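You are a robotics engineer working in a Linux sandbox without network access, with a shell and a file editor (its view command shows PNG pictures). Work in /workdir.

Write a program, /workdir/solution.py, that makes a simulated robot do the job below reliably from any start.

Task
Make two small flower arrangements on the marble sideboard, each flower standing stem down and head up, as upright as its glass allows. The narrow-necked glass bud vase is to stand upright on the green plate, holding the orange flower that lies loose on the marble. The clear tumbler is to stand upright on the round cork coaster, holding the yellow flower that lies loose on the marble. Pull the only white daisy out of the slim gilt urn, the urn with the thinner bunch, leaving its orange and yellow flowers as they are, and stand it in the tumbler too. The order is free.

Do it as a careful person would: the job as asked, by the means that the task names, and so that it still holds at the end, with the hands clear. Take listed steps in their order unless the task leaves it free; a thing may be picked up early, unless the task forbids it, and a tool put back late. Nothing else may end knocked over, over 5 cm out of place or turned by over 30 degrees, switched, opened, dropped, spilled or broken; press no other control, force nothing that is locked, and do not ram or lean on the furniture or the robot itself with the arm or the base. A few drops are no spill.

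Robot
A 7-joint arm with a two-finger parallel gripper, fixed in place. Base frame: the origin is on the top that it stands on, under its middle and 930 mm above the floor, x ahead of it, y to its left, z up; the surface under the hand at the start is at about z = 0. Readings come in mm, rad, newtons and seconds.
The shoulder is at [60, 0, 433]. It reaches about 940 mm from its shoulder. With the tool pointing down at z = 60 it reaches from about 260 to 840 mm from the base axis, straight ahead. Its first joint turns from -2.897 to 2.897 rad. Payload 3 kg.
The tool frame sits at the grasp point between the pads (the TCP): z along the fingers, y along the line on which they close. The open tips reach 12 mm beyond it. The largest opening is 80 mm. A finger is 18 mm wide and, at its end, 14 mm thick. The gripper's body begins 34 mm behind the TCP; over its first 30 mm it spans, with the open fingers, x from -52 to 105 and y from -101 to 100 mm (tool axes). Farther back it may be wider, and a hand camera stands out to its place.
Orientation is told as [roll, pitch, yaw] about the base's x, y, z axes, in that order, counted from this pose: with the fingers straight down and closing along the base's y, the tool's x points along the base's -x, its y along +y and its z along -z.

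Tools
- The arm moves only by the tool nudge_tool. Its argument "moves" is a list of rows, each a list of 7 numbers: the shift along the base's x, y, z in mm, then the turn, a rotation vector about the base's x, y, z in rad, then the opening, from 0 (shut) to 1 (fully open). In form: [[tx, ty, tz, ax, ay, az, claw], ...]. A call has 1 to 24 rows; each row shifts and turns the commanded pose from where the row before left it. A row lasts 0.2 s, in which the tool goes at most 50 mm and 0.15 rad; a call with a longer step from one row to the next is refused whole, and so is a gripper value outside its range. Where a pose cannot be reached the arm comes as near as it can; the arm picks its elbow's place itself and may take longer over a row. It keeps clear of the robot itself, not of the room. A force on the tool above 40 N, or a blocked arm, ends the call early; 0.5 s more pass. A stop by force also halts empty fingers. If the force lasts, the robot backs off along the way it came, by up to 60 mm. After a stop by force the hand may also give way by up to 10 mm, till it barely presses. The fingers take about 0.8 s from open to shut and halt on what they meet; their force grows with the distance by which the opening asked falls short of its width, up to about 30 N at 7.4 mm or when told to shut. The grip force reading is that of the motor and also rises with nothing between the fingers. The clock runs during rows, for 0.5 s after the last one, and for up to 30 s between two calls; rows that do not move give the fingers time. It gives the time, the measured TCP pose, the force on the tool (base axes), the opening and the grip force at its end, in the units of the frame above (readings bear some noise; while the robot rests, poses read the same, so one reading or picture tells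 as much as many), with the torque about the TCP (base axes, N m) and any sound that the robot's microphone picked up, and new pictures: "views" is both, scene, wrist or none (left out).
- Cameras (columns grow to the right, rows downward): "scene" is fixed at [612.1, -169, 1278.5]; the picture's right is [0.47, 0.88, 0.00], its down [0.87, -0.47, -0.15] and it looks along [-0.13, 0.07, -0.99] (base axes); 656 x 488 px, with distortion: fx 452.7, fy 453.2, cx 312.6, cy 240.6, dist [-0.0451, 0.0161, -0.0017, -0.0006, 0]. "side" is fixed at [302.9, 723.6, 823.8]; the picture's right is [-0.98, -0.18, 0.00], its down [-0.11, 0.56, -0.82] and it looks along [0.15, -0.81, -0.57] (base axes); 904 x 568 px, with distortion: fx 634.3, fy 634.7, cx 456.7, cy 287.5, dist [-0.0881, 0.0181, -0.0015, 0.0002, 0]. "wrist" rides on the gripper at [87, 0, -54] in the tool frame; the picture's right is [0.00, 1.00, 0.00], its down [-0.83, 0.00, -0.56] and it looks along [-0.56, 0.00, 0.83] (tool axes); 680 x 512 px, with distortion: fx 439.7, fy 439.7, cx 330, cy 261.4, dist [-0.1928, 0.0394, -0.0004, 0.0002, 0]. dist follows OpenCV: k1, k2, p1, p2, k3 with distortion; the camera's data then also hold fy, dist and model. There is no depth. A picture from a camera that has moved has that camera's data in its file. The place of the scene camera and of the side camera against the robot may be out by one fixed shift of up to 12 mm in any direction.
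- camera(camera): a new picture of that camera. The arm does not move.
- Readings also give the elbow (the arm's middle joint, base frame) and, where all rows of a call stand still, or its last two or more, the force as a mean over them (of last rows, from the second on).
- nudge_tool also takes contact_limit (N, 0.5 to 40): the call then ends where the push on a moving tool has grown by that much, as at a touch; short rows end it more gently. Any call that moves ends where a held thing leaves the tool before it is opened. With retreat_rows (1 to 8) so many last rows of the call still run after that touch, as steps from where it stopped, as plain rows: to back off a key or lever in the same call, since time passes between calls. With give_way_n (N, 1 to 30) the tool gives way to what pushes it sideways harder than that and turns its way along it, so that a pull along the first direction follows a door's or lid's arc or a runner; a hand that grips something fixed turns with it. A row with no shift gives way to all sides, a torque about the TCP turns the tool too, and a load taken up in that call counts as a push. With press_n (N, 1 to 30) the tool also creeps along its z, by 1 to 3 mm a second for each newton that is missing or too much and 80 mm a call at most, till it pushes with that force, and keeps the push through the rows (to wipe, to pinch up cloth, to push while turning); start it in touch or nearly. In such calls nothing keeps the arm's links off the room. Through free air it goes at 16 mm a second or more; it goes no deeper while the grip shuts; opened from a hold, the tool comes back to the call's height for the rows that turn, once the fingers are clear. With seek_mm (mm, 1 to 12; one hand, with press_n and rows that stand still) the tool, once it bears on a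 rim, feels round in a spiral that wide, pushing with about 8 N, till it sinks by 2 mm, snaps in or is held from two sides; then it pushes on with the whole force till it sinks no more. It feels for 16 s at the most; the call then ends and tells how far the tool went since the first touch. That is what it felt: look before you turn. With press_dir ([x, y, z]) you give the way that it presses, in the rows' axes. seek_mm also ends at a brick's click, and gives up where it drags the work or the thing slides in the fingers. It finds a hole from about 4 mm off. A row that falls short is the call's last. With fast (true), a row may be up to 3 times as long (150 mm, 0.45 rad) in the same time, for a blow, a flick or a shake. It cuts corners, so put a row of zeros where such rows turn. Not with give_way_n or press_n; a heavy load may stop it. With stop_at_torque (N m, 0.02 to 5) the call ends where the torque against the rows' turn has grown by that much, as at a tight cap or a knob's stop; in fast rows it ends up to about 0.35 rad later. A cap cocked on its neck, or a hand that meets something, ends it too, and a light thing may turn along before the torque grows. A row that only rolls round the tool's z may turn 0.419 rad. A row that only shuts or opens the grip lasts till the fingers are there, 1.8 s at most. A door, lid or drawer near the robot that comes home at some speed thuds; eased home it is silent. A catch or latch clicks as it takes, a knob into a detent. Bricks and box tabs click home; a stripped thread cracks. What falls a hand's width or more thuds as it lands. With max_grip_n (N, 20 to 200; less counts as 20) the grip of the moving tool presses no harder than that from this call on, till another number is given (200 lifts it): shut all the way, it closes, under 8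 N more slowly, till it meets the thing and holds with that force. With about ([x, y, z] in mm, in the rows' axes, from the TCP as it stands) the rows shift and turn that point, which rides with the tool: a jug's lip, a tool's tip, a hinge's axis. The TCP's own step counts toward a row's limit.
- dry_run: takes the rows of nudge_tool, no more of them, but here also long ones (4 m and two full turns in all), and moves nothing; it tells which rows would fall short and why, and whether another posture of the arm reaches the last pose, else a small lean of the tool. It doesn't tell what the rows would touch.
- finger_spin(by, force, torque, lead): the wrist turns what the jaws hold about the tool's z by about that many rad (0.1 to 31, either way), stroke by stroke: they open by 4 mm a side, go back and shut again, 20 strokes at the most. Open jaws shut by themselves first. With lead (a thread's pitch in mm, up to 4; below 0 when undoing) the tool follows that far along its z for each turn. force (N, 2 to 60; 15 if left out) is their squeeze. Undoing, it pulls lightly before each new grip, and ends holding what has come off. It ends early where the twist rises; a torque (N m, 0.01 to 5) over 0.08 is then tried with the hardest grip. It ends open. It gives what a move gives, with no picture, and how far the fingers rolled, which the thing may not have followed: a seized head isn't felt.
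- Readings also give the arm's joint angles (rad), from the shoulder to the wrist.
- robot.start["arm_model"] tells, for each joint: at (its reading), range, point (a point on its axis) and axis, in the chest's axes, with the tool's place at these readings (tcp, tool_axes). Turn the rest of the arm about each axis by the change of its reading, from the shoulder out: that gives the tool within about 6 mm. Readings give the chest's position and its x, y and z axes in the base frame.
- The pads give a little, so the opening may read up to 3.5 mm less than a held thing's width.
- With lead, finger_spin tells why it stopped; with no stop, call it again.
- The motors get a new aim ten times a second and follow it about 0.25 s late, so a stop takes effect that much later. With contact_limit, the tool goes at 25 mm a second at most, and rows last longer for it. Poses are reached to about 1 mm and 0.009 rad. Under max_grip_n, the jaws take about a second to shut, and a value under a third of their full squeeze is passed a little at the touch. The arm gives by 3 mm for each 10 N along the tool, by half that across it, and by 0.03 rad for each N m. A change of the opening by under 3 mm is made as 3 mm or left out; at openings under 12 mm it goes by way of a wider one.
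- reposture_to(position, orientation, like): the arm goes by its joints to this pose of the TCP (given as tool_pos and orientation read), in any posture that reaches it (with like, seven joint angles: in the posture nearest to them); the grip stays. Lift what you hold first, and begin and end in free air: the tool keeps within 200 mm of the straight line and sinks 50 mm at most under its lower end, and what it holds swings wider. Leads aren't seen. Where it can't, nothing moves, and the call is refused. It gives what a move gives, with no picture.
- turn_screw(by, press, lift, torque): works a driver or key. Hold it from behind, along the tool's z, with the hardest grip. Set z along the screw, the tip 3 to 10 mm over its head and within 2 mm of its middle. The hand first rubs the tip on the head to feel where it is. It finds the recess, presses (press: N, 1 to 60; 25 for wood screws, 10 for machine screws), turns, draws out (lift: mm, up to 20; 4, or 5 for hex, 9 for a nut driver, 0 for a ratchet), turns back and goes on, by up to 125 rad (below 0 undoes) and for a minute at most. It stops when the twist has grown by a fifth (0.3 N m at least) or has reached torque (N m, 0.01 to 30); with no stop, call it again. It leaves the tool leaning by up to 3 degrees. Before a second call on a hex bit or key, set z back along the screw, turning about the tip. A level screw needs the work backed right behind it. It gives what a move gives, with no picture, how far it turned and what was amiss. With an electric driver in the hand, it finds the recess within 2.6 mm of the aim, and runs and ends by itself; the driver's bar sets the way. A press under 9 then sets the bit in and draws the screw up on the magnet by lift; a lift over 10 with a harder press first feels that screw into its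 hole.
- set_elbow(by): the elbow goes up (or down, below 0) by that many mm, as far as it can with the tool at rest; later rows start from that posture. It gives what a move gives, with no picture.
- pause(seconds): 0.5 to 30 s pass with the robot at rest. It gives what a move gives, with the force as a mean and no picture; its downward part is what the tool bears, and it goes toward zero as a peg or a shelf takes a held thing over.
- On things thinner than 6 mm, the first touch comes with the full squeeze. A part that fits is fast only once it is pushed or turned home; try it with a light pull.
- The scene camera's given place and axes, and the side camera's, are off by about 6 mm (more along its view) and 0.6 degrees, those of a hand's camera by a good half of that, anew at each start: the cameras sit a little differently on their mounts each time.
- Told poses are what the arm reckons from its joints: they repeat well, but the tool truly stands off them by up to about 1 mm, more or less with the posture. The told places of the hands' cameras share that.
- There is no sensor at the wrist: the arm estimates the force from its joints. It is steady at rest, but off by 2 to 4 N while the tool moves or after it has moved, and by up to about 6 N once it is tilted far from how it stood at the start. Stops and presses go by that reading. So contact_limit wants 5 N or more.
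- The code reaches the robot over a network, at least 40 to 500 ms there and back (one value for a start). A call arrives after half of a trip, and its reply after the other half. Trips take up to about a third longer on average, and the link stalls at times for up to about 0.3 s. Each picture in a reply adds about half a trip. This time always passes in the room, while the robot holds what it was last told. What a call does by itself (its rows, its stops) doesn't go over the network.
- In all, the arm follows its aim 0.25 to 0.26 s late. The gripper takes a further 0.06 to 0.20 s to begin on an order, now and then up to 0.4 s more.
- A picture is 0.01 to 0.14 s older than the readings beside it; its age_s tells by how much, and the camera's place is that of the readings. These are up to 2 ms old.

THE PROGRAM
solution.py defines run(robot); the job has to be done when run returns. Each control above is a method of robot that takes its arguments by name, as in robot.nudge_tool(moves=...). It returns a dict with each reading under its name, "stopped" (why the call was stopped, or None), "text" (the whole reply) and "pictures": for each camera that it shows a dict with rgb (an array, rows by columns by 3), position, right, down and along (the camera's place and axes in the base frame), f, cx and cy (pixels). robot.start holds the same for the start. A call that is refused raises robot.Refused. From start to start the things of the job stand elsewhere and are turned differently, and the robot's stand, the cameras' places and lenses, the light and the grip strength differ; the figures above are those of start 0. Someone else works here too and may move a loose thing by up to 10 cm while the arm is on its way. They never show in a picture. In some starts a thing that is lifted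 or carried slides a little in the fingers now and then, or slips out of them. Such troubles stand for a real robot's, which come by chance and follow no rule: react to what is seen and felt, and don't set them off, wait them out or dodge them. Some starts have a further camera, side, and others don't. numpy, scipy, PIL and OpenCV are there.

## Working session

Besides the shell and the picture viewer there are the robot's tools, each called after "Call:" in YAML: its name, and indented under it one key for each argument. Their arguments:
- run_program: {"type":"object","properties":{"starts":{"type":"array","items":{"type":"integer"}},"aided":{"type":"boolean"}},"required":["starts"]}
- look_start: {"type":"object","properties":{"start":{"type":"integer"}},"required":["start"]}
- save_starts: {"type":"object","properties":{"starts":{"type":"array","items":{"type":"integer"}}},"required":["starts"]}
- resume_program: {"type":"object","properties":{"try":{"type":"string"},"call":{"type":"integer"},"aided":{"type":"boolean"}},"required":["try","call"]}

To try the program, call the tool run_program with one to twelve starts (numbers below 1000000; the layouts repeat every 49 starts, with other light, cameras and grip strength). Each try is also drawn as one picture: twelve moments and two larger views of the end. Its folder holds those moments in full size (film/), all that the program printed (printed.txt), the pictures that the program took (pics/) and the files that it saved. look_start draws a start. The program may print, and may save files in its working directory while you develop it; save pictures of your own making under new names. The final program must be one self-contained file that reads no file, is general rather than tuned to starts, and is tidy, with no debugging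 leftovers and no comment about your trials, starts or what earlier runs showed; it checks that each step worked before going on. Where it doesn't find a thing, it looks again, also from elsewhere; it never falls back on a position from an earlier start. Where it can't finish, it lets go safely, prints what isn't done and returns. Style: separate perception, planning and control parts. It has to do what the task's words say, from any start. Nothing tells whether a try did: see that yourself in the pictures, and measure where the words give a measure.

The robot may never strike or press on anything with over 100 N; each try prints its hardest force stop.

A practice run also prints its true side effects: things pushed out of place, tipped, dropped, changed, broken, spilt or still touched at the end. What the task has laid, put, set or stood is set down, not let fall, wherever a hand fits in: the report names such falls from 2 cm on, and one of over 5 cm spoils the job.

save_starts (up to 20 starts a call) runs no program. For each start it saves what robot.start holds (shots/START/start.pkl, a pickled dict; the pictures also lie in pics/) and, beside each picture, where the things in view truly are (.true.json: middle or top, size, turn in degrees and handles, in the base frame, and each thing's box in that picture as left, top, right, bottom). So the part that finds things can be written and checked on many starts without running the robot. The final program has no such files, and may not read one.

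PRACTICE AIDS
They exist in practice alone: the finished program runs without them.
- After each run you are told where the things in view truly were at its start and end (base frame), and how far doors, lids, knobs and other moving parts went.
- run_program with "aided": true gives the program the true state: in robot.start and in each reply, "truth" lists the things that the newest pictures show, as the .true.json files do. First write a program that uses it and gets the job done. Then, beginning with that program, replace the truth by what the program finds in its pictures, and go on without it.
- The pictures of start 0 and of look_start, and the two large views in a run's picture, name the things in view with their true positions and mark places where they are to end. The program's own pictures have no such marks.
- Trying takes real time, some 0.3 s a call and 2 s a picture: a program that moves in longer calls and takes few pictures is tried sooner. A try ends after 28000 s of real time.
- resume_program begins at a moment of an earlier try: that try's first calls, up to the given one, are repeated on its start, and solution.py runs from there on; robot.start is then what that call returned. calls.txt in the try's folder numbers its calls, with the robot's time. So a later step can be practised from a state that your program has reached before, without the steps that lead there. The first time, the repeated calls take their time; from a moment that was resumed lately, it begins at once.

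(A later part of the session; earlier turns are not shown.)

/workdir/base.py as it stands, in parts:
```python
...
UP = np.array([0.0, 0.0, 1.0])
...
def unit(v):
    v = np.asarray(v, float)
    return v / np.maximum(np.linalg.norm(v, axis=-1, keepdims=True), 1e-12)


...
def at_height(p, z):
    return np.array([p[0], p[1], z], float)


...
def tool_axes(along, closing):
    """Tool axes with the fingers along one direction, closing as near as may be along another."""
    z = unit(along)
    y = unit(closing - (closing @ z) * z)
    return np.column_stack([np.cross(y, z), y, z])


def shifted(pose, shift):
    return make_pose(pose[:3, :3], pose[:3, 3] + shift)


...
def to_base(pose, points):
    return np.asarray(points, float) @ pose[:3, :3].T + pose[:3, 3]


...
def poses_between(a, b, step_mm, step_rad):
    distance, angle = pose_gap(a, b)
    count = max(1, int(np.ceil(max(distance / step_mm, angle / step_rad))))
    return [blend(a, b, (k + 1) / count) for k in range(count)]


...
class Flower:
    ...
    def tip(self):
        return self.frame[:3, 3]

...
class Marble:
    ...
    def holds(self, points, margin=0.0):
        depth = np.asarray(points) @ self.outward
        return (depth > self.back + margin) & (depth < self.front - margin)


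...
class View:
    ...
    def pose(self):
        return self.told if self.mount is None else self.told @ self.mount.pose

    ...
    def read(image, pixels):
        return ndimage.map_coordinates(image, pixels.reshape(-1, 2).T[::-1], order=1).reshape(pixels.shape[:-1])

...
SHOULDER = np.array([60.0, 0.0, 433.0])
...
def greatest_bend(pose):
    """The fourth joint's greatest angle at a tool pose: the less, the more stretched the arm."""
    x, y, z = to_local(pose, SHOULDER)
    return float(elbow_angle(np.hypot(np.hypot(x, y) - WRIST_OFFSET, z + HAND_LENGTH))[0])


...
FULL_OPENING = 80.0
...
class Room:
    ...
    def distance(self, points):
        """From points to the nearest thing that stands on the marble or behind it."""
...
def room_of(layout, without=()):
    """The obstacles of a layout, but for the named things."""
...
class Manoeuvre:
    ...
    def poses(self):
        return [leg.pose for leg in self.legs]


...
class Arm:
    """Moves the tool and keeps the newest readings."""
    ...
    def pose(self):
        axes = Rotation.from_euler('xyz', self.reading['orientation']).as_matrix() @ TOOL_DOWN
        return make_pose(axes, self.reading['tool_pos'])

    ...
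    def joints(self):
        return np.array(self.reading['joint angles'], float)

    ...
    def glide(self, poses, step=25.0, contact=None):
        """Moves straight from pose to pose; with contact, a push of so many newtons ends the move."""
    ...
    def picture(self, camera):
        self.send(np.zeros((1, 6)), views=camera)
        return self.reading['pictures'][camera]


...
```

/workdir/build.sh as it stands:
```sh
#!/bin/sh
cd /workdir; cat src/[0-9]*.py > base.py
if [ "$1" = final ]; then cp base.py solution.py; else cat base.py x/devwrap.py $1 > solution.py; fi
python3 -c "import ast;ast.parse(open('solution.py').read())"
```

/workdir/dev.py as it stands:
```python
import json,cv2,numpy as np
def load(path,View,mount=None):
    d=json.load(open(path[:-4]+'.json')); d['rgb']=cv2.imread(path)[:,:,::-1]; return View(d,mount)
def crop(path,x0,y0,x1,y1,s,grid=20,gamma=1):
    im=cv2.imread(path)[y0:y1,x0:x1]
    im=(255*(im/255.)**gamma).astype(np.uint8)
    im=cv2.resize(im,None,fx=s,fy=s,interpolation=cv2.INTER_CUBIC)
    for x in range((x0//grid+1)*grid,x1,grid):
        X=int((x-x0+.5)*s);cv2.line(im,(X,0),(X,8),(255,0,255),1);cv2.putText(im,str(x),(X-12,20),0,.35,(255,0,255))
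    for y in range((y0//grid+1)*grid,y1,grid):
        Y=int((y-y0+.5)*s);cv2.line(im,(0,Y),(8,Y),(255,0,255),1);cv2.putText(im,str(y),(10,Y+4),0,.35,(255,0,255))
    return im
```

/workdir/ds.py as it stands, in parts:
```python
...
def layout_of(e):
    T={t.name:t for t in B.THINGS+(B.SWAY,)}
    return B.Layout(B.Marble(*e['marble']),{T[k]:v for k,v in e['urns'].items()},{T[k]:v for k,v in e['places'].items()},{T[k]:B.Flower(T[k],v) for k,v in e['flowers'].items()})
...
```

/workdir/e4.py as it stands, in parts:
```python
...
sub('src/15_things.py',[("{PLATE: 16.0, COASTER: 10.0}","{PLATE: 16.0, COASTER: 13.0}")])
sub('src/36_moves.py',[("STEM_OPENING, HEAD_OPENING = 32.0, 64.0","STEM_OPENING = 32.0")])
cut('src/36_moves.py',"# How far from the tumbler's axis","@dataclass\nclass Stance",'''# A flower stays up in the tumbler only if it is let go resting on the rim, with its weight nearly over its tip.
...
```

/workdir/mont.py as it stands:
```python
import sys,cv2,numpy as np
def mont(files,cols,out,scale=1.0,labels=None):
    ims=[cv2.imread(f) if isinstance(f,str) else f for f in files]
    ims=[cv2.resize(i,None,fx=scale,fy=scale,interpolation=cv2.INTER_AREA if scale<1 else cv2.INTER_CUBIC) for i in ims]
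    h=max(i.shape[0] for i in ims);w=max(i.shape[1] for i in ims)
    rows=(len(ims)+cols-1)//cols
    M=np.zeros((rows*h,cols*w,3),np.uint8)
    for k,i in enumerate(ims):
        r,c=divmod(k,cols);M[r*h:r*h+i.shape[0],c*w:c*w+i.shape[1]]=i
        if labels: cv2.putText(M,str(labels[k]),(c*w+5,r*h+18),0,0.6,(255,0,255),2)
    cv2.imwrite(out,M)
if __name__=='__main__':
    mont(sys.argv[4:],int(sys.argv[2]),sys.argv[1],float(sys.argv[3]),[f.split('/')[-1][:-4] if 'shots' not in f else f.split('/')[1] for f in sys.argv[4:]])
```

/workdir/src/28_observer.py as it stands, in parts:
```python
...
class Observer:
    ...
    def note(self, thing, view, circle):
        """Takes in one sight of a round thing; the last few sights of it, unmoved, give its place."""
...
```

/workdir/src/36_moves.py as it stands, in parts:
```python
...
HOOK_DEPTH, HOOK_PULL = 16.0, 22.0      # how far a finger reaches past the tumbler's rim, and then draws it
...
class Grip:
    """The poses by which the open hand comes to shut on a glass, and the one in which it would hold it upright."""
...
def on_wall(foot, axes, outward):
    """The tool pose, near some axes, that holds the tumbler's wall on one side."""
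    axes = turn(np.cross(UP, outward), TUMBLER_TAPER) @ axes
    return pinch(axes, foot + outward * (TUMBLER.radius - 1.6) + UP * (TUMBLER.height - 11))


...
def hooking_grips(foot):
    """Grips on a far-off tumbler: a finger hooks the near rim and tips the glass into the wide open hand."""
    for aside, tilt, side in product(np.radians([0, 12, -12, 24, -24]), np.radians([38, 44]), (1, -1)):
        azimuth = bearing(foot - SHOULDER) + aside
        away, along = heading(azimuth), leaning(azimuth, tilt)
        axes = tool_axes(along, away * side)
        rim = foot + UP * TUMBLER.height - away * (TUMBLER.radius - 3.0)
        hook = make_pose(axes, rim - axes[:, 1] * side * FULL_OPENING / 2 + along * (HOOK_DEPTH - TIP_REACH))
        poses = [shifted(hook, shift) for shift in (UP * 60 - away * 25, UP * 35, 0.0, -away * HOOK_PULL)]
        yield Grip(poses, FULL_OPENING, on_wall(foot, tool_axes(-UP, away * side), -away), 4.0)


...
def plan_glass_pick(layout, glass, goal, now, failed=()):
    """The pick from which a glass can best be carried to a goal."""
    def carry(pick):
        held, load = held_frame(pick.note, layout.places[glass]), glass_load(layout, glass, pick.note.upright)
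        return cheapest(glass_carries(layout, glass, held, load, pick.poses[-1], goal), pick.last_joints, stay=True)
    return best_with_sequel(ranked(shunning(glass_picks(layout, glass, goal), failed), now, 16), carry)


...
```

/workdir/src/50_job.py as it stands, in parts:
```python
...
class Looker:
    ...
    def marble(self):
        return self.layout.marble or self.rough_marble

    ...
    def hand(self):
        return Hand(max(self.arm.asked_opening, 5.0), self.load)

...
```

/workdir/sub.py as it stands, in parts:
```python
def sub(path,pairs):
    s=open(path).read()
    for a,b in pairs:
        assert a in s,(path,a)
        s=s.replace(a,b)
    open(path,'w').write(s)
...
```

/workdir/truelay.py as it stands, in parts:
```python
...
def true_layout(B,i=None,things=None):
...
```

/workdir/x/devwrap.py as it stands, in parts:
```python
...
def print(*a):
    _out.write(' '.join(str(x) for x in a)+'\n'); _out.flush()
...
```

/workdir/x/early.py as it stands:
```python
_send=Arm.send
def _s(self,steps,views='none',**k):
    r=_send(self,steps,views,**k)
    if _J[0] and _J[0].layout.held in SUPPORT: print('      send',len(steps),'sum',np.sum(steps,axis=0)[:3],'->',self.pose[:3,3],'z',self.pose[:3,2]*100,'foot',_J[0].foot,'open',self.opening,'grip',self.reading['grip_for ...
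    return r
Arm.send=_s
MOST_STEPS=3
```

```bash
cd /workdir && cat > t48.py <<'EOF'
import glob,re,numpy as np
n=0; rows=[]
for f in sorted(glob.glob('runs/*/dev.txt')):
    t=open(f).read(); n+=1
    if '# LOSE' in t or '# edge' in t: t=re.split('# LOSE|# edge',t)[0]
    L=t.split('\n')
    for k,l in enumerate(L):
        if 'CHANGED' in l:
            x=[float(v) for v in re.findall(r'-?\d+\.?\d*',l.split('CHANGED')[1])]
            a,b=np.array(x[:3]),np.array(x[3:6]); d=np.hypot(*(a-b)[:2])
            if d>25 and abs(a[2]-b[2])<1.5:
                rows.append((f[5:-8],l.split('CHANGED')[1].split('[')[0].strip(),round(d),round(np.hypot(a[0]-60,a[1])),round(np.hypot(b[0]-60,b[1])),round(np.hypot(b[0],b[1])),b[:2]))
print(n)
for r in rows: print(*r)
EOF
python3 t48.py; python3 - <<'EOF'
from ds import *
R=[]
for i in range(49):
    try:
        L=true_layout(i); p=L.places[B.TUMBLER]; R.append(round(np.hypot(p[0]-60,p[1])))
    except Exception as e: print(i,e); break
print(sorted(R))
EOF
diff x/36_with_drag.py src_042/36_moves.py | head -80
```

```text
139
024_start1 tumbler 47 848 811 871 [868. -70.]
024_start1 tumbler 63 811 819 878 [ 868. -133.]
025_start2 tumbler 94 805 814 844 [ 433. -724.]
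025_start5 tumbler 63 841 808 842 [ 501. -677.]
031_start0 tumbler 77 854 827 886 [881. -96.]
031_start13 tumbler 90 783 716 772 [ 727. -260.]
031_start14 tumbler 91 851 929 968 [ 643. -723.]
034_start10 tumbler 55 838 879 912 [ 519. -750.]
035_start13 tumbler 92 783 734 793 [ 781. -138.]
035_start16 tumbler 52 859 849 893 [ 668. -593.]
035_start8 tumbler 58 855 801 860 [ 843. -171.]
036_start18 tumbler 53 836 794 824 [ 431. -702.]
037_start38 tumbler 86 812 844 872 [ 439. -754.]
039_start35 tumbler 92 823 906 945 [ 623. -710.]
039_start9 tumbler 64 908 853 893 [ 621. -642.]
041_start104 tumbler 74 741 730 787 [ 745. -253.]
041_start109 tumbler 93 794 884 929 [ 705. -605.]
041_start110 tumbler 88 774 698 755 [ 725. -212.]
042_start115 tumbler 73 845 780 838 [ 819. -179.]
047_start1 tumbler 83 848 869 929 [929. -23.]
048_start9 tumbler 76 864 931 971 [ 669. -704.]
0 list index out of range
[]
204,209d203
< def shortfall(layout, grip):
<     """How much higher a grip on a stem has to be for the open fingers to stay off what is under them."""
<     tips = to_base(grip, OPEN_TIPS)
<     return max((layout.surface(tips) + 2.0 - tips[:, 2]).max(), 0.0)
< 
< 
225c219,221
<                 if (raised := shortfall(layout, grip)) > 5.0:
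---
>                 tips = to_base(grip, OPEN_TIPS)
>                 raised = max((layout.surface(tips) + 2.0 - tips[:, 2]).max(), 0.0)
>                 if raised > 5.0:
260,297d255
< 
< 
< def tugs(layout, flower):
<     """Grips anywhere on the stem of a lying flower, only good for dragging it. Legs: before the stem, at it."""
<     room, hand, options = room_of(layout, [flower.kind]), Hand(STEM_OPENING, near_top=True), []
<     pitches, rolls = np.radians([0, 20, -20, 40, -40]), np.radians([0, 10, -10])
<     for distance, pitch, roll, way in product(np.linspace(25, flower.kind.hold, 7), pitches, rolls, (0, np.pi)):
<         azimuth = bearing(flower.at(distance + 5) - flower.at(distance)) + way
<         axes = turn(heading(azimuth), roll) @ tool_axes(leaning(azimuth, pitch), heading(azimuth - np.pi / 2))
<         grip = pinch(axes, flower.at(distance))
<         if (raised := shortfall(layout, grip)) < 9.0:
<             legs = [Leg(shifted(grip, UP * raised - axes[:, 2] * back), room, hand) for back in (70.0, 0.0)]
<             options.append(Manoeuvre(legs, pitch ** 2 + raised / 6))
<     return options
< 
< 
< def drags(layout, flower, grip):
<     """Ways to drag a flower to where there is room above it. Legs: at the grip, come loose, there, the hand risen."""
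<     room, options = room_of(layout, [flower.kind, COASTER]), []
<     full, empty = Hand(5.0, flower_load(flower.in_frame(grip)), True), Hand(STEM_OPENING, near_top=True)
<     for azimuth, length in product(AROUND, (70.0, 130.0, 200.0, 280.0)):
<         way = heading(azimuth)
<         tip, hold, head = flower.at([0.0, flower.kind.hold, flower.kind.length]) + way * length
<         if layout.marble.holds([tip, head], 60).all() and norm(hold) < 750:
<             gap = room.distance([hold + UP * 100, head + UP * 100, hold + UP * 250]).min()
<             loose, there = (shifted(grip, way * stretch + UP * 3) for stretch in (20.0, length))
<             legs = [Leg(grip, room, Hand(5.0, near_top=True)), Leg(loose, room, Hand(5.0, near_top=True)),
<                     Leg(there, room, full), Leg(shifted(there, -there[:3, 2] * 70), room, empty)]
<             options.append(Manoeuvre(legs, length / 200 + 12 * float(tightness(gap, 190.0, 70.0))))
<     return options
< 
< 
< def plan_drag(layout, flower, now):
<     """A tug on a flower that lies where it can't be picked; its note is the drag that follows."""
<     def drag(tug):
<         tug.note = cheapest(drags(layout, flower, tug.poses[-1]), tug.last_joints, stay=True)
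<         return tug.note
<     return best_with_sequel(ranked(tugs(layout, flower), now, 12), drag)
```

```bash
cd /workdir && cat src/30_arm.py; sed -n 1,140p src/34_search.py
```

```text
# =============================================================================
# Planning: the arm's kinematics
# =============================================================================

SHOULDER = np.array([60.0, 0.0, 433.0])
UPPER_ARM, ELBOW_OFFSET, FOREARM, WRIST_OFFSET, HAND_LENGTH = 316.0, 82.5, 384.0, 88.0, 207.0
JOINT_LOW = np.array([-2.862, -1.727, -2.862, 0.105, -2.862, -0.575, -3.647])
JOINT_HIGH = np.array([2.862, 1.727, 2.862, 3.036, 2.862, 3.124, 2.076])
QUARTER = np.array([[1.0, 0, 0], [0, 0, -1], [0, 1, 0]])
LINK_TWIST = [np.eye(3), QUARTER.T, QUARTER, QUARTER, QUARTER.T, QUARTER, QUARTER]
LINK_SHIFT = np.array([SHOULDER, [0, 0, 0], [0, -UPPER_ARM, 0], [ELBOW_OFFSET, 0, 0],
                       [-ELBOW_OFFSET, FOREARM, 0], [0, 0, 0], [WRIST_OFFSET, -HAND_LENGTH, 0]])
JOINT_SIGN = np.array([1, 1, 1, -1, 1, -1, 1.0])
JOINT_ZERO = np.array([0, 0, 0, 0, 0, np.pi, np.pi])


def about_z(angles):
    out = np.zeros(np.shape(angles) + (3, 3))
    out[..., 0, 0] = out[..., 1, 1] = np.cos(angles)
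    out[..., 1, 0] = np.sin(angles)
    out[..., 0, 1] = -out[..., 1, 0]
    out[..., 2, 2] = 1
    return out


def link_frames(joints):
    """Axes (n, 7, 3, 3) and origins (n, 7, 3) of the links; the last link is the tool."""
    spins = about_z(np.atleast_2d(joints) * JOINT_SIGN + JOINT_ZERO)
    axes, origins = np.empty_like(spins), np.empty(spins.shape[:3])
    frame, origin = np.eye(3), np.zeros(3)
    for k in range(7):
        origin = origin + frame @ LINK_SHIFT[k]
        frame = frame @ LINK_TWIST[k] @ spins[:, k]
        axes[:, k], origins[:, k] = frame, origin
    return axes, origins


def tool_pose(joints):
    axes, origins = link_frames(joints)
    return make_pose(axes[0, 6], origins[0, 6])


def joint_margin(joints):
    return np.minimum(joints - JOINT_LOW, JOINT_HIGH - joints).min(axis=-1)


def elbow_angle(span):
    """The fourth joint's angle that puts the wrist so far from the shoulder, and whether there is one."""
    upper, fore = np.hypot(UPPER_ARM, ELBOW_OFFSET), np.hypot(FOREARM, ELBOW_OFFSET)
    cos_bend = (span ** 2 - upper ** 2 - fore ** 2) / (2 * upper * fore)
    straight = np.arctan2(ELBOW_OFFSET, UPPER_ARM) + np.arctan2(ELBOW_OFFSET, FOREARM)
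    return straight + np.arccos(np.clip(cos_bend, -1, 1)), np.abs(cos_bend) < 1


def greatest_bend(pose):
    """The fourth joint's greatest angle at a tool pose: the less, the more stretched the arm."""
    x, y, z = to_local(pose, SHOULDER)
    return float(elbow_angle(np.hypot(np.hypot(x, y) - WRIST_OFFSET, z + HAND_LENGTH))[0])


def postures(pose, margin=0.1, step=0.12):
    """Joint angles (n, 7) that reach a tool pose, sampled over the last joint's range."""
    q7 = np.tile(np.arange(JOINT_LOW[6] + margin, JOINT_HIGH[6] - margin, step), 2)
    branch = np.repeat([1.0, -1.0], len(q7) // 2)
    frame6 = pose[:3, :3] @ about_z(-q7 - np.pi) @ QUARTER.T
    back = SHOULDER - (pose[:3, 3] - frame6 @ LINK_SHIFT[6])
    q4, within_reach = elbow_angle(np.linalg.norm(back, axis=1))
    vx = UPPER_ARM * np.sin(q4) + ELBOW_OFFSET * (1 - np.cos(q4))
    vy = -UPPER_ARM * np.cos(q4) - ELBOW_OFFSET * np.sin(q4) - FOREARM
    local = np.einsum('nij,ni->nj', frame6, back)
    sin5 = local[:, 2] / vx
    q5 = np.arctan2(sin5, branch * np.sqrt(np.maximum(1 - sin5 ** 2, 0)))
    spin6 = np.arctan2(vy, vx * np.cos(q5)) - np.arctan2(local[:, 1], local[:, 0])
    q6 = wrap(np.pi - spin6 - 1.3) + 1.3
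    frame3 = frame6 @ about_z(-spin6) @ QUARTER.T @ about_z(-q5) @ QUARTER @ about_z(q4) @ QUARTER.T
    q1 = np.arctan2(frame3[:, 1, 2], frame3[:, 0, 2])
    q2 = np.arccos(np.clip(frame3[:, 2, 2], -1, 1))
    q3 = np.arctan2(frame3[:, 2, 1], -frame3[:, 2, 0])
    exists = within_reach & (np.abs(sin5) < 1)
    forward = np.column_stack([q1, q2, q3, q4, q5, q6, q7])[exists]
    backward = np.column_stack([wrap(q1 + np.pi), -q2, wrap(q3 + np.pi), q4, q5, q6, q7])[exists]
    found = np.vstack([forward, backward])
    return found[joint_margin(found) > margin]


def jacobians(axes, origins):
    """How the tool moves (in m) and turns for each joint: (n, 6, 7)."""
    spin = axes[:, :, :, 2] * JOINT_SIGN[:, None]
    move = np.cross(spin, origins[:, 6:7] - origins) / 1000
    return np.concatenate([move, spin], axis=2).transpose(0, 2, 1)


def follow(joints, poses):
    """Postures (steps, n, 7) that follow tool poses with least joint motion, and the worst miss in mm."""
    joints = np.atleast_2d(joints).copy()
    track, worst = [], np.zeros(len(joints))
    for pose in poses:
        for attempt in range(4):
            axes, origins = link_frames(joints)
            twist = 0.5 * np.cross(axes[:, 6].transpose(0, 2, 1), pose[:3, :3].T).sum(1)
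            error = np.hstack([(pose[:3, 3] - origins[:, 6]) / 1000, twist])
            miss = np.linalg.norm(error * [1000, 1000, 1000, 200, 200, 200], axis=1)
            if attempt == 3 or miss.max() < 0.3:
                break
            jac = jacobians(axes, origins)
            gain = np.linalg.solve(jac @ jac.transpose(0, 2, 1) + 2e-4 * np.eye(6), error[:, :, None])
            joints = joints + np.clip((jac.transpose(0, 2, 1) @ gain)[:, :, 0], -0.3, 0.3)
        worst = np.maximum(worst, miss)
        track.append(joints)
    return np.array(track), worst


# =============================================================================
# Planning: choosing a posture and a way to it
# =============================================================================

@dataclass
class Leg:
    """A straight move of the tool to a pose."""
    pose: np.ndarray
    room: Room
    hand: Hand


@dataclass
class Manoeuvre:
    """Straight moves that begin at the first leg's pose; cost tells how unwelcome it is."""
    legs: list
    cost: float = 0.0
    note: object = None
    joints: np.ndarray = None       # the posture to begin in, once chosen
    last_joints: np.ndarray = None

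    @property
    def poses(self):
        return [leg.pose for leg in self.legs]


LEAST_ARM_GAP, LEAST_HAND_GAP, LEAST_JOINT_MARGIN, LEAST_BEND = 12.0, 3.0, 0.08, 0.68
GOOD_ENOUGH = 0.2
JOINT_WEIGHT = np.array([1.0, 1.0, 0.8, 0.8, 0.5, 0.5, 0.3])


def tightness(gap, wanted, least):
    """A cost that grows as a gap falls below the wanted one, and is infinite below the least."""
    return np.where(gap < least, np.inf, (np.maximum(wanted - gap, 0) / (wanted - least)) ** 2)


def hand_cost(gap):
    return 4 * tightness(gap, 30.0, LEAST_HAND_GAP)


def stretch_cost(bend):
    return 3 * tightness(bend, 1.1, LEAST_BEND)


def posture_cost(track, room, hand):
    """The worst costs along a track (steps, n, 7): of the arm, the hand, the joints' ends and the stretch."""
    arm_gap, hand_gap = (gap.reshape(track.shape[:2]).min(0) for gap in clearance(track.reshape(-1, 7), room, hand))
    return np.array([4 * tightness(arm_gap, 55.0, LEAST_ARM_GAP), hand_cost(hand_gap),
                     3 * tightness(joint_margin(track).min(0), 0.4, LEAST_JOINT_MARGIN),
                     stretch_cost(track[..., 3].min(0))])


def rehearse(legs, joints, budget):
    """The cost of the legs from each of some postures, and the postures at their end.

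    A posture is given up as soon as it costs more than its budget.
    """
    worst = posture_cost(joints[None], legs[0].room, legs[0].hand)
    last = joints.copy()
    for before, leg in zip(legs, legs[1:]):
        alive = np.flatnonzero(worst.sum(0) < budget)
        if not len(alive):
            break
        track, miss = follow(last[alive], poses_between(before.pose, leg.pose, 25.0, 0.15))
        worst[:, alive] = np.maximum(worst[:, alive], posture_cost(track, leg.room, leg.hand))
        worst[0, alive[miss > 1.5]] = np.inf
        last[alive] = track[-1]
    return np.where(worst.sum(0) < budget, worst.sum(0), np.inf), last


def least_cost(manoeuvre):
    """A lower bound on a manoeuvre's cost, from the poses of the hand alone."""
    cost = manoeuvre.cost + float(stretch_cost(min(greatest_bend(pose) for pose in manoeuvre.poses)))
    if not np.isfinite(cost):
        return cost
    gap = min(hand_clearance(to_base(leg.pose, leg.hand.balls[:, :3]), leg.room, leg.hand) for leg in manoeuvre.legs)
    return cost + float(hand_cost(gap))


def ranked(manoeuvres, now, count=1, stay=False):
    """The cheapest manoeuvres that the arm can do, each with its posture; with stay, from the posture now.

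    The search ends when no manoeuvre that is left can be markedly cheaper.
    """
    queue = [(m.cost, False, k) for k, m in enumerate(manoeuvres)]
    heapq.heapify(queue)
    best = []
    while queue:
        bound, bounded, k = heapq.heappop(queue)
        limit = best[count - 1].cost if len(best) >= count else np.inf
        if not bound < limit - GOOD_ENOUGH:
            break
        option = manoeuvres[k]
        if not bounded:
            heapq.heappush(queue, (least_cost(option), True, k))
            continue
        joints = now[None] if stay else postures(option.legs[0].pose)
        if not len(joints):
            continue
        cost = option.cost + 0.25 * np.linalg.norm((joints - now) * JOINT_WEIGHT, axis=1)
        cost += 0 if stay else 0.1 * joints[:, 2] ** 2
        effort, last = rehearse(option.legs, joints, limit - cost)
        pick = int(np.argmin(cost + effort))
        if np.isfinite(effort[pick]):
            best.append(Manoeuvre(option.legs, (cost + effort)[pick], option.note, joints[pick], last[pick]))
            best.sort(key=lambda m: m.cost)
    return best[:count]


def cheapest(manoeuvres, now, stay=False):
    return next(iter(ranked(manoeuvres, now, 1, stay)), None)


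def shunning(manoeuvres, failed):
    """Makes those manoeuvres dearer that begin near some poses from which a try has failed."""
    for manoeuvre in manoeuvres:
        for pose in failed:
            change = np.linalg.inv(pose) @ manoeuvre.legs[0].pose
            manoeuvre.cost += 2 * max(1 - norm(rotvec(change[:3, :3])) / 0.7, 0) * (norm(change[:3, 3]) < 45)
    return manoeuvres


def best_with_sequel(options, sequel_of, fair_cost=1.0):
    """Of some ranked manoeuvres, the one that costs least together with what has to follow it, at that cost."""
    best, least = None, np.inf
    for option in options:
        if option.cost + fair_cost >= least:
            break
        sequel = sequel_of(option)
        if sequel is not None and option.cost + sequel.cost < least:
            least = option.cost + sequel.cost
            best = replace(option, cost=least)
    return best


class Transit:
    """Finds a free way between two postures, as a list of postures joined by straight joint motions.

    The way keeps three gaps: to the room, to the marble's top, and to its front edge from within.
    """
```

```bash
cd /workdir && python3 - <<'EOF'
from sub import sub
sub('src/36_moves.py',[
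("""    for aside, tilt, side in product(np.radians([0, 12, -12, 24, -24]), np.radians([38, 44]), (1, -1)):
""","""    asides, tilts = np.radians([0, 12, -12, 24, -24]), np.radians([38, 44])
    for aside, tilt, side, short in product(asides, tilts, (1, -1), (0.0, 6.0, 11.0)):
"""),
("""        poses = [shifted(hook, shift) for shift in (UP * 60 - away * 25, UP * 35, 0.0, -away * HOOK_PULL)]
        yield Grip(poses, FULL_OPENING, on_wall(foot, tool_axes(-UP, away * side), -away), 4.0)
""","""        way_in = [shifted(hook, shift - along * short) for shift in (UP * 60 - away * 25, UP * 35, 0.0)]
        upright = on_wall(foot, tool_axes(-UP, away * side), -away)
        yield Grip([*way_in, shifted(hook, -away * HOOK_PULL)], FULL_OPENING, upright, 4.0 + short / 4)
""")])
EOF
./build.sh; cat > t49.py <<'EOF'
from ds import *
import sys
log=lg.read('runs/048_start9'); e=log[12]; L=layout_of(e); p0=L.places[B.TUMBLER]; d=B.unit(B.at_height(p0-B.SHOULDER,0))
for lb in (0.68,0.6):
  B.LEAST_BEND=lb
  for r in (905,915,920,925,930,935,938,941,944):
    L.places[B.TUMBLER]=B.at_height(B.SHOULDER,0)+d*r; t=time.time()
    m=B.plan_glass_pick(L,B.TUMBLER,L.places[B.COASTER]+B.UP*6,e['joints'])
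    print(lb,r,m and (round(m.cost,1),m.note.cost,[round(B.greatest_bend(p),2) for p in m.poses],m.joints.round(2)),'%.1f'%(time.time()-t))
EOF
python3 t49.py; sed -n 1,30p truelay.py
```

```text
0.68 905 (np.float64(8.3), 4.0, [1.26, 1.01, 0.88, 1.08, 1.14], array([-0.8,  1.2, -0.2,  1.1,  1.2,  0.4, -3. ])) 1.9
0.68 915 (np.float64(9.6), 4.0, [1.27, 1.0, 0.86, 1.08, 1.15], array([-0.9,  1.2,  0.1,  1.2,  0.7,  0.1, -2.5])) 2.2
0.68 920 (np.float64(10.8), 4.0, [1.23, 0.95, 0.78, 1.04, 1.1], array([-0.8,  1.2,  0. ,  1.2,  0.7,  0.2, -2.5])) 2.6
0.68 925 (np.float64(11.0), 5.5, [1.23, 0.95, 0.79, 0.99, 1.06], array([-0.8,  1.2,  0. ,  1.2,  0.8,  0.2, -2.5])) 1.8
0.68 930 (np.float64(12.5), 6.75, [1.23, 0.94, 0.78, 0.94, 1.01], array([-0.8,  1.2, -0. ,  1.2,  0.8,  0.2, -2.5])) 1.3
0.68 935 (np.float64(14.5), 6.75, [1.22, 0.92, 0.74, 0.91, 1.0], array([-0.8,  1.2, -0.1,  1.2,  0.2,  0.1, -1.8])) 0.9
0.68 938 None 0.2
0.68 941 None 0.2
0.68 944 None 0.2
0.6 905 (np.float64(7.8), 4.0, [1.26, 1.01, 0.88, 1.08, 1.14], array([-0.8,  1.2, -0.2,  1.1,  1.2,  0.4, -3. ])) 1.5
0.6 915 (np.float64(9.1), 4.0, [1.27, 1.0, 0.86, 1.08, 1.15], array([-0.9,  1.2,  0.1,  1.2,  0.7,  0.1, -2.5])) 1.8
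0.6 920 (np.float64(10.1), 4.0, [1.23, 0.95, 0.78, 1.04, 1.1], array([-0.8,  1.2,  0. ,  1.2,  0.7,  0.2, -2.5])) 2.4
0.6 925 (np.float64(10.3), 5.5, [1.23, 0.95, 0.79, 0.99, 1.06], array([-0.8,  1.2,  0. ,  1.2,  0.8,  0.2, -2.5])) 1.6
0.6 930 (np.float64(11.7), 6.75, [1.23, 0.94, 0.78, 0.94, 1.01], array([-0.8,  1.2, -0. ,  1.2,  0.8,  0.2, -2.5])) 1.4
0.6 935 (np.float64(13.8), 6.75, [1.22, 0.92, 0.74, 0.91, 1.0], array([-0.8,  1.2, -0.1,  1.2,  0.2,  0.1, -1.8])) 1.8
0.6 938 (np.float64(15.1), 6.75, [1.2, 0.88, 0.68, 0.88, 0.97], array([-0.8,  1.2, -0.1,  1.2,  0.2,  0.1, -1.8])) 0.6
0.6 941 None 0.2
0.6 944 None 0.2
from summ2 import truth
import numpy as np
def true_layout(B,i=None,things=None):
    th=list(truth(i).values()) if things is None else things
    d=[t for t in th if t['name']=='silk daisy' and np.hypot(*t['centre'][:2])<450][0]
    a=np.radians(d['yaw']-180 if d['yaw']>0 else d['yaw']+180); a=np.round(a/(np.pi/4))*np.pi/4
    F=B.make_pose(B.turn(B.UP,a),[*d['centre'][:2],0]); tb=lambda p:B.to_base(F,p)
    out=F[:3,1]; L=B.Layout(B.Marble(out,tb([0,392,0])@out))
    L.urns={B.SLIM_URN:tb([38,-28,0]),B.FULL_URN:tb([884,88,0])}
    for t in th:
        for n,k in (('bud vase',B.VASE),('tumbler',B.TUMBLER),('side plate',B.PLATE),('coaster',B.COASTER)):
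            if t['name']==n: L.places[k]=B.at_height(t.get('centre',t.get('top')),0)
    ax=B.unit(F[:3,:3]@[0,224,20])
    L.flowers={B.YELLOW:B.Flower.pointing(B.YELLOW,tb([122,105,2.5]),ax,-B.UP),B.ORANGE:B.Flower.pointing(B.ORANGE,tb([242,105,2.5]),ax,-B.UP)}
    tip=tb([25,-20,184]);L.flowers[B.DAISY]=B.Flower.pointing(B.DAISY,tip,B.unit(F[:3,:3]@[-.013,.01,1]),F[:3,:3]@B.heading(np.radians(142)))
    return L,F
```

```bash
cd /workdir && cat > t50.py <<'EOF'
from ds import *
rng=np.random.default_rng(0); R=[]; S=[]
for i in range(49):
    L,F=true_layout(B,i); p=L.places[B.TUMBLER]; S.append(round(np.hypot(p[0]-60,p[1])))
    room=B.room_of(L,[B.TUMBLER]); a=rng.uniform(0,6.283,2000); d=rng.uniform(45,100,2000)
    q=p+np.column_stack([np.cos(a)*d,np.sin(a)*d,0*a])
    ok=(room.distance(q+B.UP*3)>45)&(room.distance(q+B.UP*50)>45)&L.marble.holds(q,45)
    R+=list(np.hypot(q[ok,0]-60,q[ok,1])[:500])
R=np.array(R); print(sorted(S)); print({r:round((R>r).mean(),3) for r in (880,900,920,930,935,938,950,970)})
EOF
python3 t50.py; grep -n . runs/048_start9/calls.txt | sed -n 18,40p | cut -c1-150;  grep -n "t 6[0-9]\|CHANGED" runs/031_start14/dev.txt | head
```

```text
[741, 773, 774, 783, 788, 789, 791, 792, 794, 797, 798, 805, 806, 811, 811, 812, 814, 815, 821, 822, 823, 832, 835, 836, 837, 838, 839, 840, 841, 845, 848, 851, 851, 853, 854, 854, 855, 857, 859, 862, 862, 863, 863, 864, 865, 867, 868, 868, 870]
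{880: np.float64(0.244), 900: np.float64(0.148), 920: np.float64(0.067), 930: np.float64(0.039), 935: np.float64(0.029), 938: np.float64(0.023), 950: np.float64(0.007), 970: np.float64(0.0)}
18:18 34.3 s reposture_to
19:19 35.4 s nudge_tool
20:20 38.4 s nudge_tool
21:21 40.4 s reposture_to
22:22 42.4 s reposture_to
23:23 43.5 s nudge_tool
24:24 45.9 s reposture_to
25:25 46.9 s nudge_tool
26:26 50.6 s reposture_to
27:27 54.0 s reposture_to
28:28 55.2 s reposture_to
29:29 56.3 s nudge_tool
30:30 60.5 s reposture_to
31:31 62.6 s reposture_to
32:32 64.0 s reposture_to
33:33 65.6 s reposture_to
34:34 67.5 s reposture_to
35:35 68.6 s nudge_tool
36:36 69.9 s nudge_tool
37:37 71.4 s reposture_to
38:38 73.7 s reposture_to
39:39 74.7 s nudge_tool
40:40 76.7 s reposture_to
21:      CHANGED tumbler [ 559. -689.   46.] -> [ 643. -723.   46.] 0
37:   [11 look<locate] t 61 open 36.1
39:   [12 look<locate] t 67 open 36.1
42:pick_glass tumbler t 67 cpu 6 mount [ 0.6  0.5 -1.5 -0.3  0.2  0. ]
110:      track [ 0.9 -0.   0.3 -0.1 -1.6] 0.18 tilt 64.7 true tilt 64 off [-4.4 32.6 -6.3]
```

```bash
cd /workdir && sed -i 's/= 12.0, 3.0, 0.08, 0.68/= 12.0, 3.0, 0.08, 0.6/' src/34_search.py && python3 - <<'EOF'
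from sub import sub
sub('src/36_moves.py',[
('''    """Grips on a far-off tumbler: a finger hooks the near rim and tips the glass into the wide open hand."""
''','''    """Grips on a far-off tumbler: a finger hooks the near rim and tips the glass into the wide open hand.

    At the very end of the arm's reach the finger stops short at first, and slides deeper as it draws.
    """
''')])
EOF
sed -i 's/^MOST_STEPS=3/MOST_STEPS=3/' x/early.py; ./build.sh x/early.py; grep -n . runs/031_start14/calls.txt | sed -n 18,34p | cut -c1-150; sed -n 18,26p runs/031_start14/dev.txt
```

```text
18:18 32.6 s nudge_tool
19:19 33.9 s nudge_tool
20:20 35.8 s reposture_to
21:21 36.9 s nudge_tool
22:22 39.5 s reposture_to
23:23 41.8 s reposture_to
24:24 43.3 s reposture_to
25:25 45.0 s reposture_to
26:26 46.1 s nudge_tool
27:27 48.4 s reposture_to
28:28 49.5 s nudge_tool
29:29 52.4 s reposture_to
30:30 53.9 s reposture_to
31:31 55.2 s reposture_to
32:32 56.3 s nudge_tool
33:33 57.9 s reposture_to
34:34 59.8 s reposture_to
   [5 look<locate] t 28 open 36.1
      spot tumbler True [ 558.3 -688.5    0. ] err [-0.7  0.5]
   [6 pick_glass] t 33 open 36.1
      CHANGED tumbler [ 559. -689.   46.] -> [ 643. -723.   46.] 0
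      spot tumbler True [ 641.5 -721.9    0. ] err [-1.5  1.1]
Setback: the tumbler has moved.
pick_glass tumbler t 34 cpu 5 mount [-0.2  1.3 -0.3 -0.2  0.2  0.1]
   [7 look<locate] t 37 open 36.1
      spot cork coaster True [ 377.4 -640.7    0. ] err [-0.6  0.3]
```

Call:
resume_program:
  try: "048_start9"
  call: 38
  aided: true

```text
start 9: the program ran to its end; ended at 195 s after 59 calls; force stops 0; side effects: none; picture: runs/049_start9/film.png
truly, at the start (base frame, mm): spare silk marigold middle [328.0, -351.0, 13.0], turned 135.0 degrees; bud vase top [149.0, -462.0, 12.0], turned 144.0 degrees; bud vase middle [149.0, -462.0, 75.0], turned 144.0 degrees; side plate top [523.0, -445.0, 6.0], turned -76.0 degrees; tumbler middle [598.0, -676.0, 46.0], turned 84.0 degrees; coaster top [361.0, -597.0, 6.0], turned -134.0 degrees; silk daisy middle [3.0, -335.0, 319.0], turned 135.0 degrees; tumbler top [598.0, -676.0, 12.0], turned 84.0 degrees; spare silk marigold middle [243.0, -266.0, 13.0], turned 135.0 degrees; silk marigold middle [92.0, -364.0, 289.0], turned 135.0 degrees; silk marigold middle [51.0, -303.0, 278.0], turned 135.0 degrees; silk marigold middle [83.0, -402.0, 288.0], turned 135.0 degrees; silk marigold middle [69.0, -322.0, 251.0], turned 135.0 degrees
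truly, at the end (base frame, mm): spare silk marigold middle [328.0, -351.0, 13.0], turned 135.0 degrees; bud vase top [149.0, -462.0, 12.0], turned 144.0 degrees; bud vase middle [149.0, -462.0, 75.0], turned 144.0 degrees; side plate top [523.0, -445.0, 6.0], turned -76.0 degrees; tumbler middle [668.0, -703.0, 46.0], turned 90.0 degrees; coaster top [361.0, -597.0, 6.0], turned -134.0 degrees; silk daisy middle [3.0, -335.0, 319.0], turned 135.0 degrees; tumbler top [668.0, -703.0, 12.0], turned 90.0 degrees; spare silk marigold middle [243.0, -266.0, 13.0], turned 135.0 degrees; silk marigold middle [92.0, -364.0, 289.0], turned 135.0 degrees; silk marigold middle [51.0, -303.0, 278.0], turned 135.0 degrees; silk marigold middle [83.0, -402.0, 288.0], turned 135.0 degrees; silk marigold middle [-26.0, -303.0, 287.0], turned 135.0 degrees; silk marigold middle [69.0, -322.0, 251.0], turned 135.0 degrees; silk marigold middle [43.0, -456.0, 282.0], turned 135.0 degrees
truly, parts that move: crystal drop turns from -50 (shut) to 50 (open) degrees: 0 at the start, 0 to 0 on the way, 0 at the end; silver drawer slides from 0 (shut) to 400 (open) mm: 0 at the start, 0 to 0 on the way, 0 at the end
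```

```bash
cd /workdir && cut -c1-260 runs/049_start9/dev.txt | grep -v match | tail -42; tail -30 runs/049_start9/calls.txt | cut -c1-200
```

```text
   [0 __init__<__init__] t 75 open 80.1
search  t 75 cpu 1 mount [0. 0. 0. 0. 0. 0.]
   [1 surveys<search] t 86 open 80.1
   [2 surveys<search] t 88 open 80.1
   [3 surveys<search] t 90 open 80.1
      spot green plate False [ 525.2 -448.7    0. ] err [ 2.2 -3.7]
      spot cork coaster True [ 362.1 -601.     0. ] err [ 1.1 -4. ]
      spot bud vase False [ 153.  -465.2    0. ] err [ 4.  -3.2]
      spot tumbler False [ 672.2 -705.8    0. ] err [ 3.2 -1.8]
pick_glass tumbler t 90 cpu 5 mount [0. 0. 0. 0. 0. 0.]
   [4 look<locate] t 103 open 36.3
      spot cork coaster True [ 359.4 -599.8    0. ] err [-1.6 -2.8]
   [5 look<locate] t 109 open 36.3
      spot tumbler True [ 665.7 -702.8    0. ] err [-3.3  1.2]
   [6 look<locate] t 115 open 36.3
      spot tumbler True [ 666.6 -702.6    0. ] err [-2.4  1.4]
      begin take the tumbler cost 11.2 posture off 0.03
   [7 pick_glass] t 126 open 79.5
      spot tumbler True [ 666.8 -703.3    0. ] err [-2.2  0.7]
   [8 pick_glass] t 130 open 79.5
      spot tumbler True [ 666.8 -703.     0. ] err [-2.2  1. ]
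Setback: a move ended early (stopped in row 9: the force on the tool changed by as much as was asked; the commanded pose now lies on the row's line, as far along as the tool got).
pick_glass tumbler t 137 cpu 7 mount [-1.4 -1.4 -0.5 -0.1 -0.2  0. ]
   [9 look<locate] t 145 open 35.7
      spot cork coaster True [ 359.6 -597.5    0. ] err [-1.4 -0.5]
   [10 look<locate] t 153 open 35.7
      spot tumbler True [ 666.3 -702.8    0. ] err [-1.7  0.2]
   [11 look<locate] t 159 open 35.7
      spot tumbler True [ 666.4 -702.2    0. ] err [-1.6  0.8]
      begin take the tumbler cost 11.2 posture off 0.06
   [12 pick_glass] t 174 open 79.5
      spot tumbler True [ 666.8 -702.1    0. ] err [-1.2  0.9]
   [13 pick_glass] t 178 open 79.5
      spot tumbler True [ 667.2 -701.8    0. ] err [-0.8  1.2]
Setback: a move ended early (stopped in row 9: the force on the tool changed by as much as was asked; the commanded pose now lies on the row's line, as far along as the tool got).
go_to_lookout  t 186 cpu 10 mount [-1.8 -2.  -1.7 -0.1 -0.2  0.1]
Not done: the tumbler does not stand upright on the cork coaster; the bud vase does not stand upright on the green plate; the white daisy does not stand upright in the tumbler; the yellow flower does not stand upright in the tumbler; the orange flower does not
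END t 195.1
68 133.2 s nudge_tool
69 137.2 s nudge_tool
70 139.1 s nudge_tool
71 140.9 s reposture_to
72 142.4 s reposture_to
73 144.0 s reposture_to
74 145.1 s nudge_tool
75 148.3 s reposture_to
76 149.4 s reposture_to
77 150.6 s reposture_to
78 151.7 s reposture_to
79 152.8 s nudge_tool
80 155.5 s reposture_to
81 156.6 s reposture_to
82 158.2 s reposture_to
83 159.3 s nudge_tool
84 163.9 s reposture_to
85 167.2 s reposture_to
86 169.7 s reposture_to
87 171.2 s reposture_to
88 173.3 s nudge_tool
89 174.4 s nudge_tool
90 177.0 s nudge_tool
91 178.1 s nudge_tool
92 181.8 s nudge_tool
93 185.8 s nudge_tool
94 187.7 s reposture_to
95 190.1 s reposture_to
96 192.5 s reposture_to
97 195.1 s reposture_to
```

```bash
cd /workdir && cat > x/hook.py <<'EOF'

_move=Arm.move
def _m(self,poses,step=25.0,contact=None):
    if contact and len(poses)==2 and self.asked_opening==FULL_OPENING and _J[0].layout.held is None and self.pose[2,3]<160:
        foot=np.array([*_true['tumbler'][:2],0]); away=unit(at_height(foot-SHOULDER,0))
        def rep(goal):
            tips=to_base(self.pose,[(0,40,12),(0,-40,12)])-foot; tip=tips[np.argmax(tips@away)]
            print('      tip radial',round(tip@away,1),'z',round(tip[2],1),'miss',goal[:3,3]-self.pose[:3,3],'F',round(np.array(self.reading['ft_force'])@away,1),self.reading['ft_force'],'q4',self.joints[3],self.reading['stopped'])
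        rep(self.pose); print(self.pose[:3,2]*100,self.pose[:3,1]*100,away*100)
        start=self.pose
        for goal in [*poses_between(start,poses[0],12,1),*poses_between(poses[0],poses[1],4,1)]:
            self.glide([goal],6.0,15); rep(goal); self.picture('wrist')
        return
    _move(self,poses,step,contact)
Arm.move=_m
MOST_STEPS=2
EOF
./build.sh x/hook.py
```

```text
(no output)
```

Call:
resume_program:
  try: "048_start9"
  call: 38
  aided: true

```text
start 9: the program ran to its end; ended at 176 s after 55 calls; force stops 0; side effects: none; picture: runs/050_start9/film.png
truly, at the start (base frame, mm): spare silk marigold middle [328.0, -351.0, 13.0], turned 135.0 degrees; bud vase top [149.0, -462.0, 12.0], turned 144.0 degrees; bud vase middle [149.0, -462.0, 75.0], turned 144.0 degrees; side plate top [523.0, -445.0, 6.0], turned -76.0 degrees; tumbler middle [598.0, -676.0, 46.0], turned 84.0 degrees; coaster top [361.0, -597.0, 6.0], turned -134.0 degrees; silk daisy middle [3.0, -335.0, 319.0], turned 135.0 degrees; tumbler top [598.0, -676.0, 12.0], turned 84.0 degrees; spare silk marigold middle [243.0, -266.0, 13.0], turned 135.0 degrees; silk marigold middle [92.0, -364.0, 289.0], turned 135.0 degrees; silk marigold middle [51.0, -303.0, 278.0], turned 135.0 degrees; silk marigold middle [83.0, -402.0, 288.0], turned 135.0 degrees; silk marigold middle [69.0, -322.0, 251.0], turned 135.0 degrees
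truly, at the end (base frame, mm): spare silk marigold middle [328.0, -351.0, 13.0], turned 135.0 degrees; bud vase top [149.0, -462.0, 12.0], turned 144.0 degrees; bud vase middle [149.0, -462.0, 75.0], turned 144.0 degrees; side plate top [523.0, -445.0, 6.0], turned -76.0 degrees; tumbler middle [361.0, -598.0, 52.0], turned 90.0 degrees; coaster top [361.0, -597.0, 6.0], turned -134.0 degrees; silk daisy middle [3.0, -335.0, 319.0], turned 135.0 degrees; tumbler top [361.0, -598.0, 18.0], turned 90.0 degrees; spare silk marigold middle [243.0, -266.0, 13.0], turned 135.0 degrees; silk marigold middle [92.0, -364.0, 289.0], turned 135.0 degrees; silk marigold middle [51.0, -303.0, 278.0], turned 135.0 degrees; silk marigold middle [83.0, -402.0, 288.0], turned 135.0 degrees; silk marigold middle [-26.0, -303.0, 287.0], turned 135.0 degrees; silk marigold middle [69.0, -322.0, 251.0], turned 135.0 degrees; silk marigold middle [43.0, -456.0, 282.0], turned 135.0 degrees
truly, parts that move: crystal drop turns from -50 (shut) to 50 (open) degrees: 0 at the start, 0 to 0 on the way, 0 at the end; silver drawer slides from 0 (shut) to 400 (open) mm: 0 at the start, 0 to 0 on the way, 0 at the end; drawer key turns from 0 (shut) to 90 (open) degrees: -0 at the start, -0 to -0 on the way, -0 at the end
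```

```bash
cd /workdir && cut -c1-200 runs/050_start9/dev.txt | grep -v match | sed -n '/7 pick_glass/,$p' | grep -v "_m<"; python3 - <<'EOF'
from ds import *
log=lg.read('runs/050_start9')
k=[i for i,e in enumerate(log) if '_m<' in e['label'] or 'pick_glass' in e['label'] and i>7]
for i in k:
    t=[t for t in log[i]['things'] if t['name']=='tumbler' and 'centre' in t]
    print(i,t and (t[0]['centre'],t[0].get('tilt')))
from mont import mont
mont([log[i]['file'] for i in k[-8:-2]],3,'v.png',0.6)
EOF
```

```text
   [7 pick_glass] t 124 open 79.5
      spot tumbler True [ 666.9 -703.3    0. ] err [-2.1  0.7]
   [8 pick_glass] t 128 open 79.5
      spot tumbler True [ 666.9 -703.1    0. ] err [-2.1  0.9]
      tip radial -33.5 z 121.7 miss [0. 0. 0.] F 0.5 [0.0, -0.7, 0.9] q4 0.892 None
[ 48.9 -37.1 -78.9] [ 62.9 -47.7  61.4] [ 65.4 -75.6   0. ]
      tip radial -33.8 z 111.0 miss [ 0.2 -0.  -0.8] F 1.7 [0.8, -1.6, 0.6] q4 0.855 None
   [9 pick_glass] t 131 open 79.5
      tip radial -33.9 z 98.6 miss [0.2 0.2 0.1] F -0.2 [0.0, 0.3, 1.6] q4 0.803 None
   [10 pick_glass] t 134 open 79.5
      tip radial -33.7 z 88.7 miss [-0.7 -0.1 -1.4] F 2.0 [1.4, -1.4, 3.0] q4 0.747 None
   [11 pick_glass] t 136 open 80.1
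      tip radial -36.6 z 87.1 miss [-1.  -0.1 -1.3] F 2.4 [2.0, -1.5, 4.4] q4 0.775 None
   [12 pick_glass] t 139 open 80.1
      tip radial -40.6 z 82.2 miss [0.8 0.  1.6] F 3.4 [2.2, -2.6, 3.3] q4 0.805 None
   [13 pick_glass] t 141 open 79.8
      CHANGED tumbler [ 666. -702.   48.] -> [ 663. -700.   50.] 8
      tip radial -42.8 z 82.2 miss [-0.5 -0.1 -0.1] F 2.7 [0.6, -3.1, 1.1] q4 0.836 None
   [14 pick_glass] t 144 open 79.8
      tip radial -45.9 z 80.4 miss [ 0.6  0.6 -0. ] F 1.9 [1.1, -1.6, 3.1] q4 0.862 None
   [15 pick_glass] t 146 open 79.8
      tip radial -49.6 z 78.3 miss [ 0.5 -0.4  0.3] F 2.6 [1.8, -1.9, 1.5] q4 0.892 None
   [16 pick_glass] t 148 open 79.8
      CHANGED tumbler [ 660. -698.   52.] -> [ 658. -696.   53.] 14
place_glass tumbler t 152 cpu 7 mount [-1.2 -1.4 -0.2 -0.1 -0.1  0. ]
   [17 place_glass] t 158 open 4.8
      true in hand [-0.  35.2 39.6] tilt 1
      lies_still True
      touch True short 14.5 stopped in row 17: the force on the tool changed by as much as was asked; the commanded pose now lies on the row's line, as far along as the tool got [0.6, -1.1, -0.8]
   [18 lower_glass<place_glass] t 168 open 36.0
      spot tumbler True [ 359.2 -597.6    6. ] err [-1.8  0.4]
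go_to_lookout  t 170 cpu 8 mount [-1.2 -1.4 -0.2 -0.1 -0.1  0. ]
Not done: the bud vase does not stand upright on the green plate; the white daisy does not stand upright in the tumbler; the yellow flower does not stand upright in the tumbler; the orange flower does
END t 175.7
8 ([669.0, -704.0, 46.0], 0)
9 ([669.0, -704.0, 46.0], 0)
10 ([669.0, -704.0, 46.0], 0)
11 ([668.0, -703.0, 47.0], 1)
12 ([666.0, -702.0, 48.0], 3)
13 ([663.0, -700.0, 50.0], 8)
14 ([662.0, -699.0, 51.0], 9)
15 ([660.0, -698.0, 52.0], 12)
16 ([658.0, -696.0, 53.0], 14)
```

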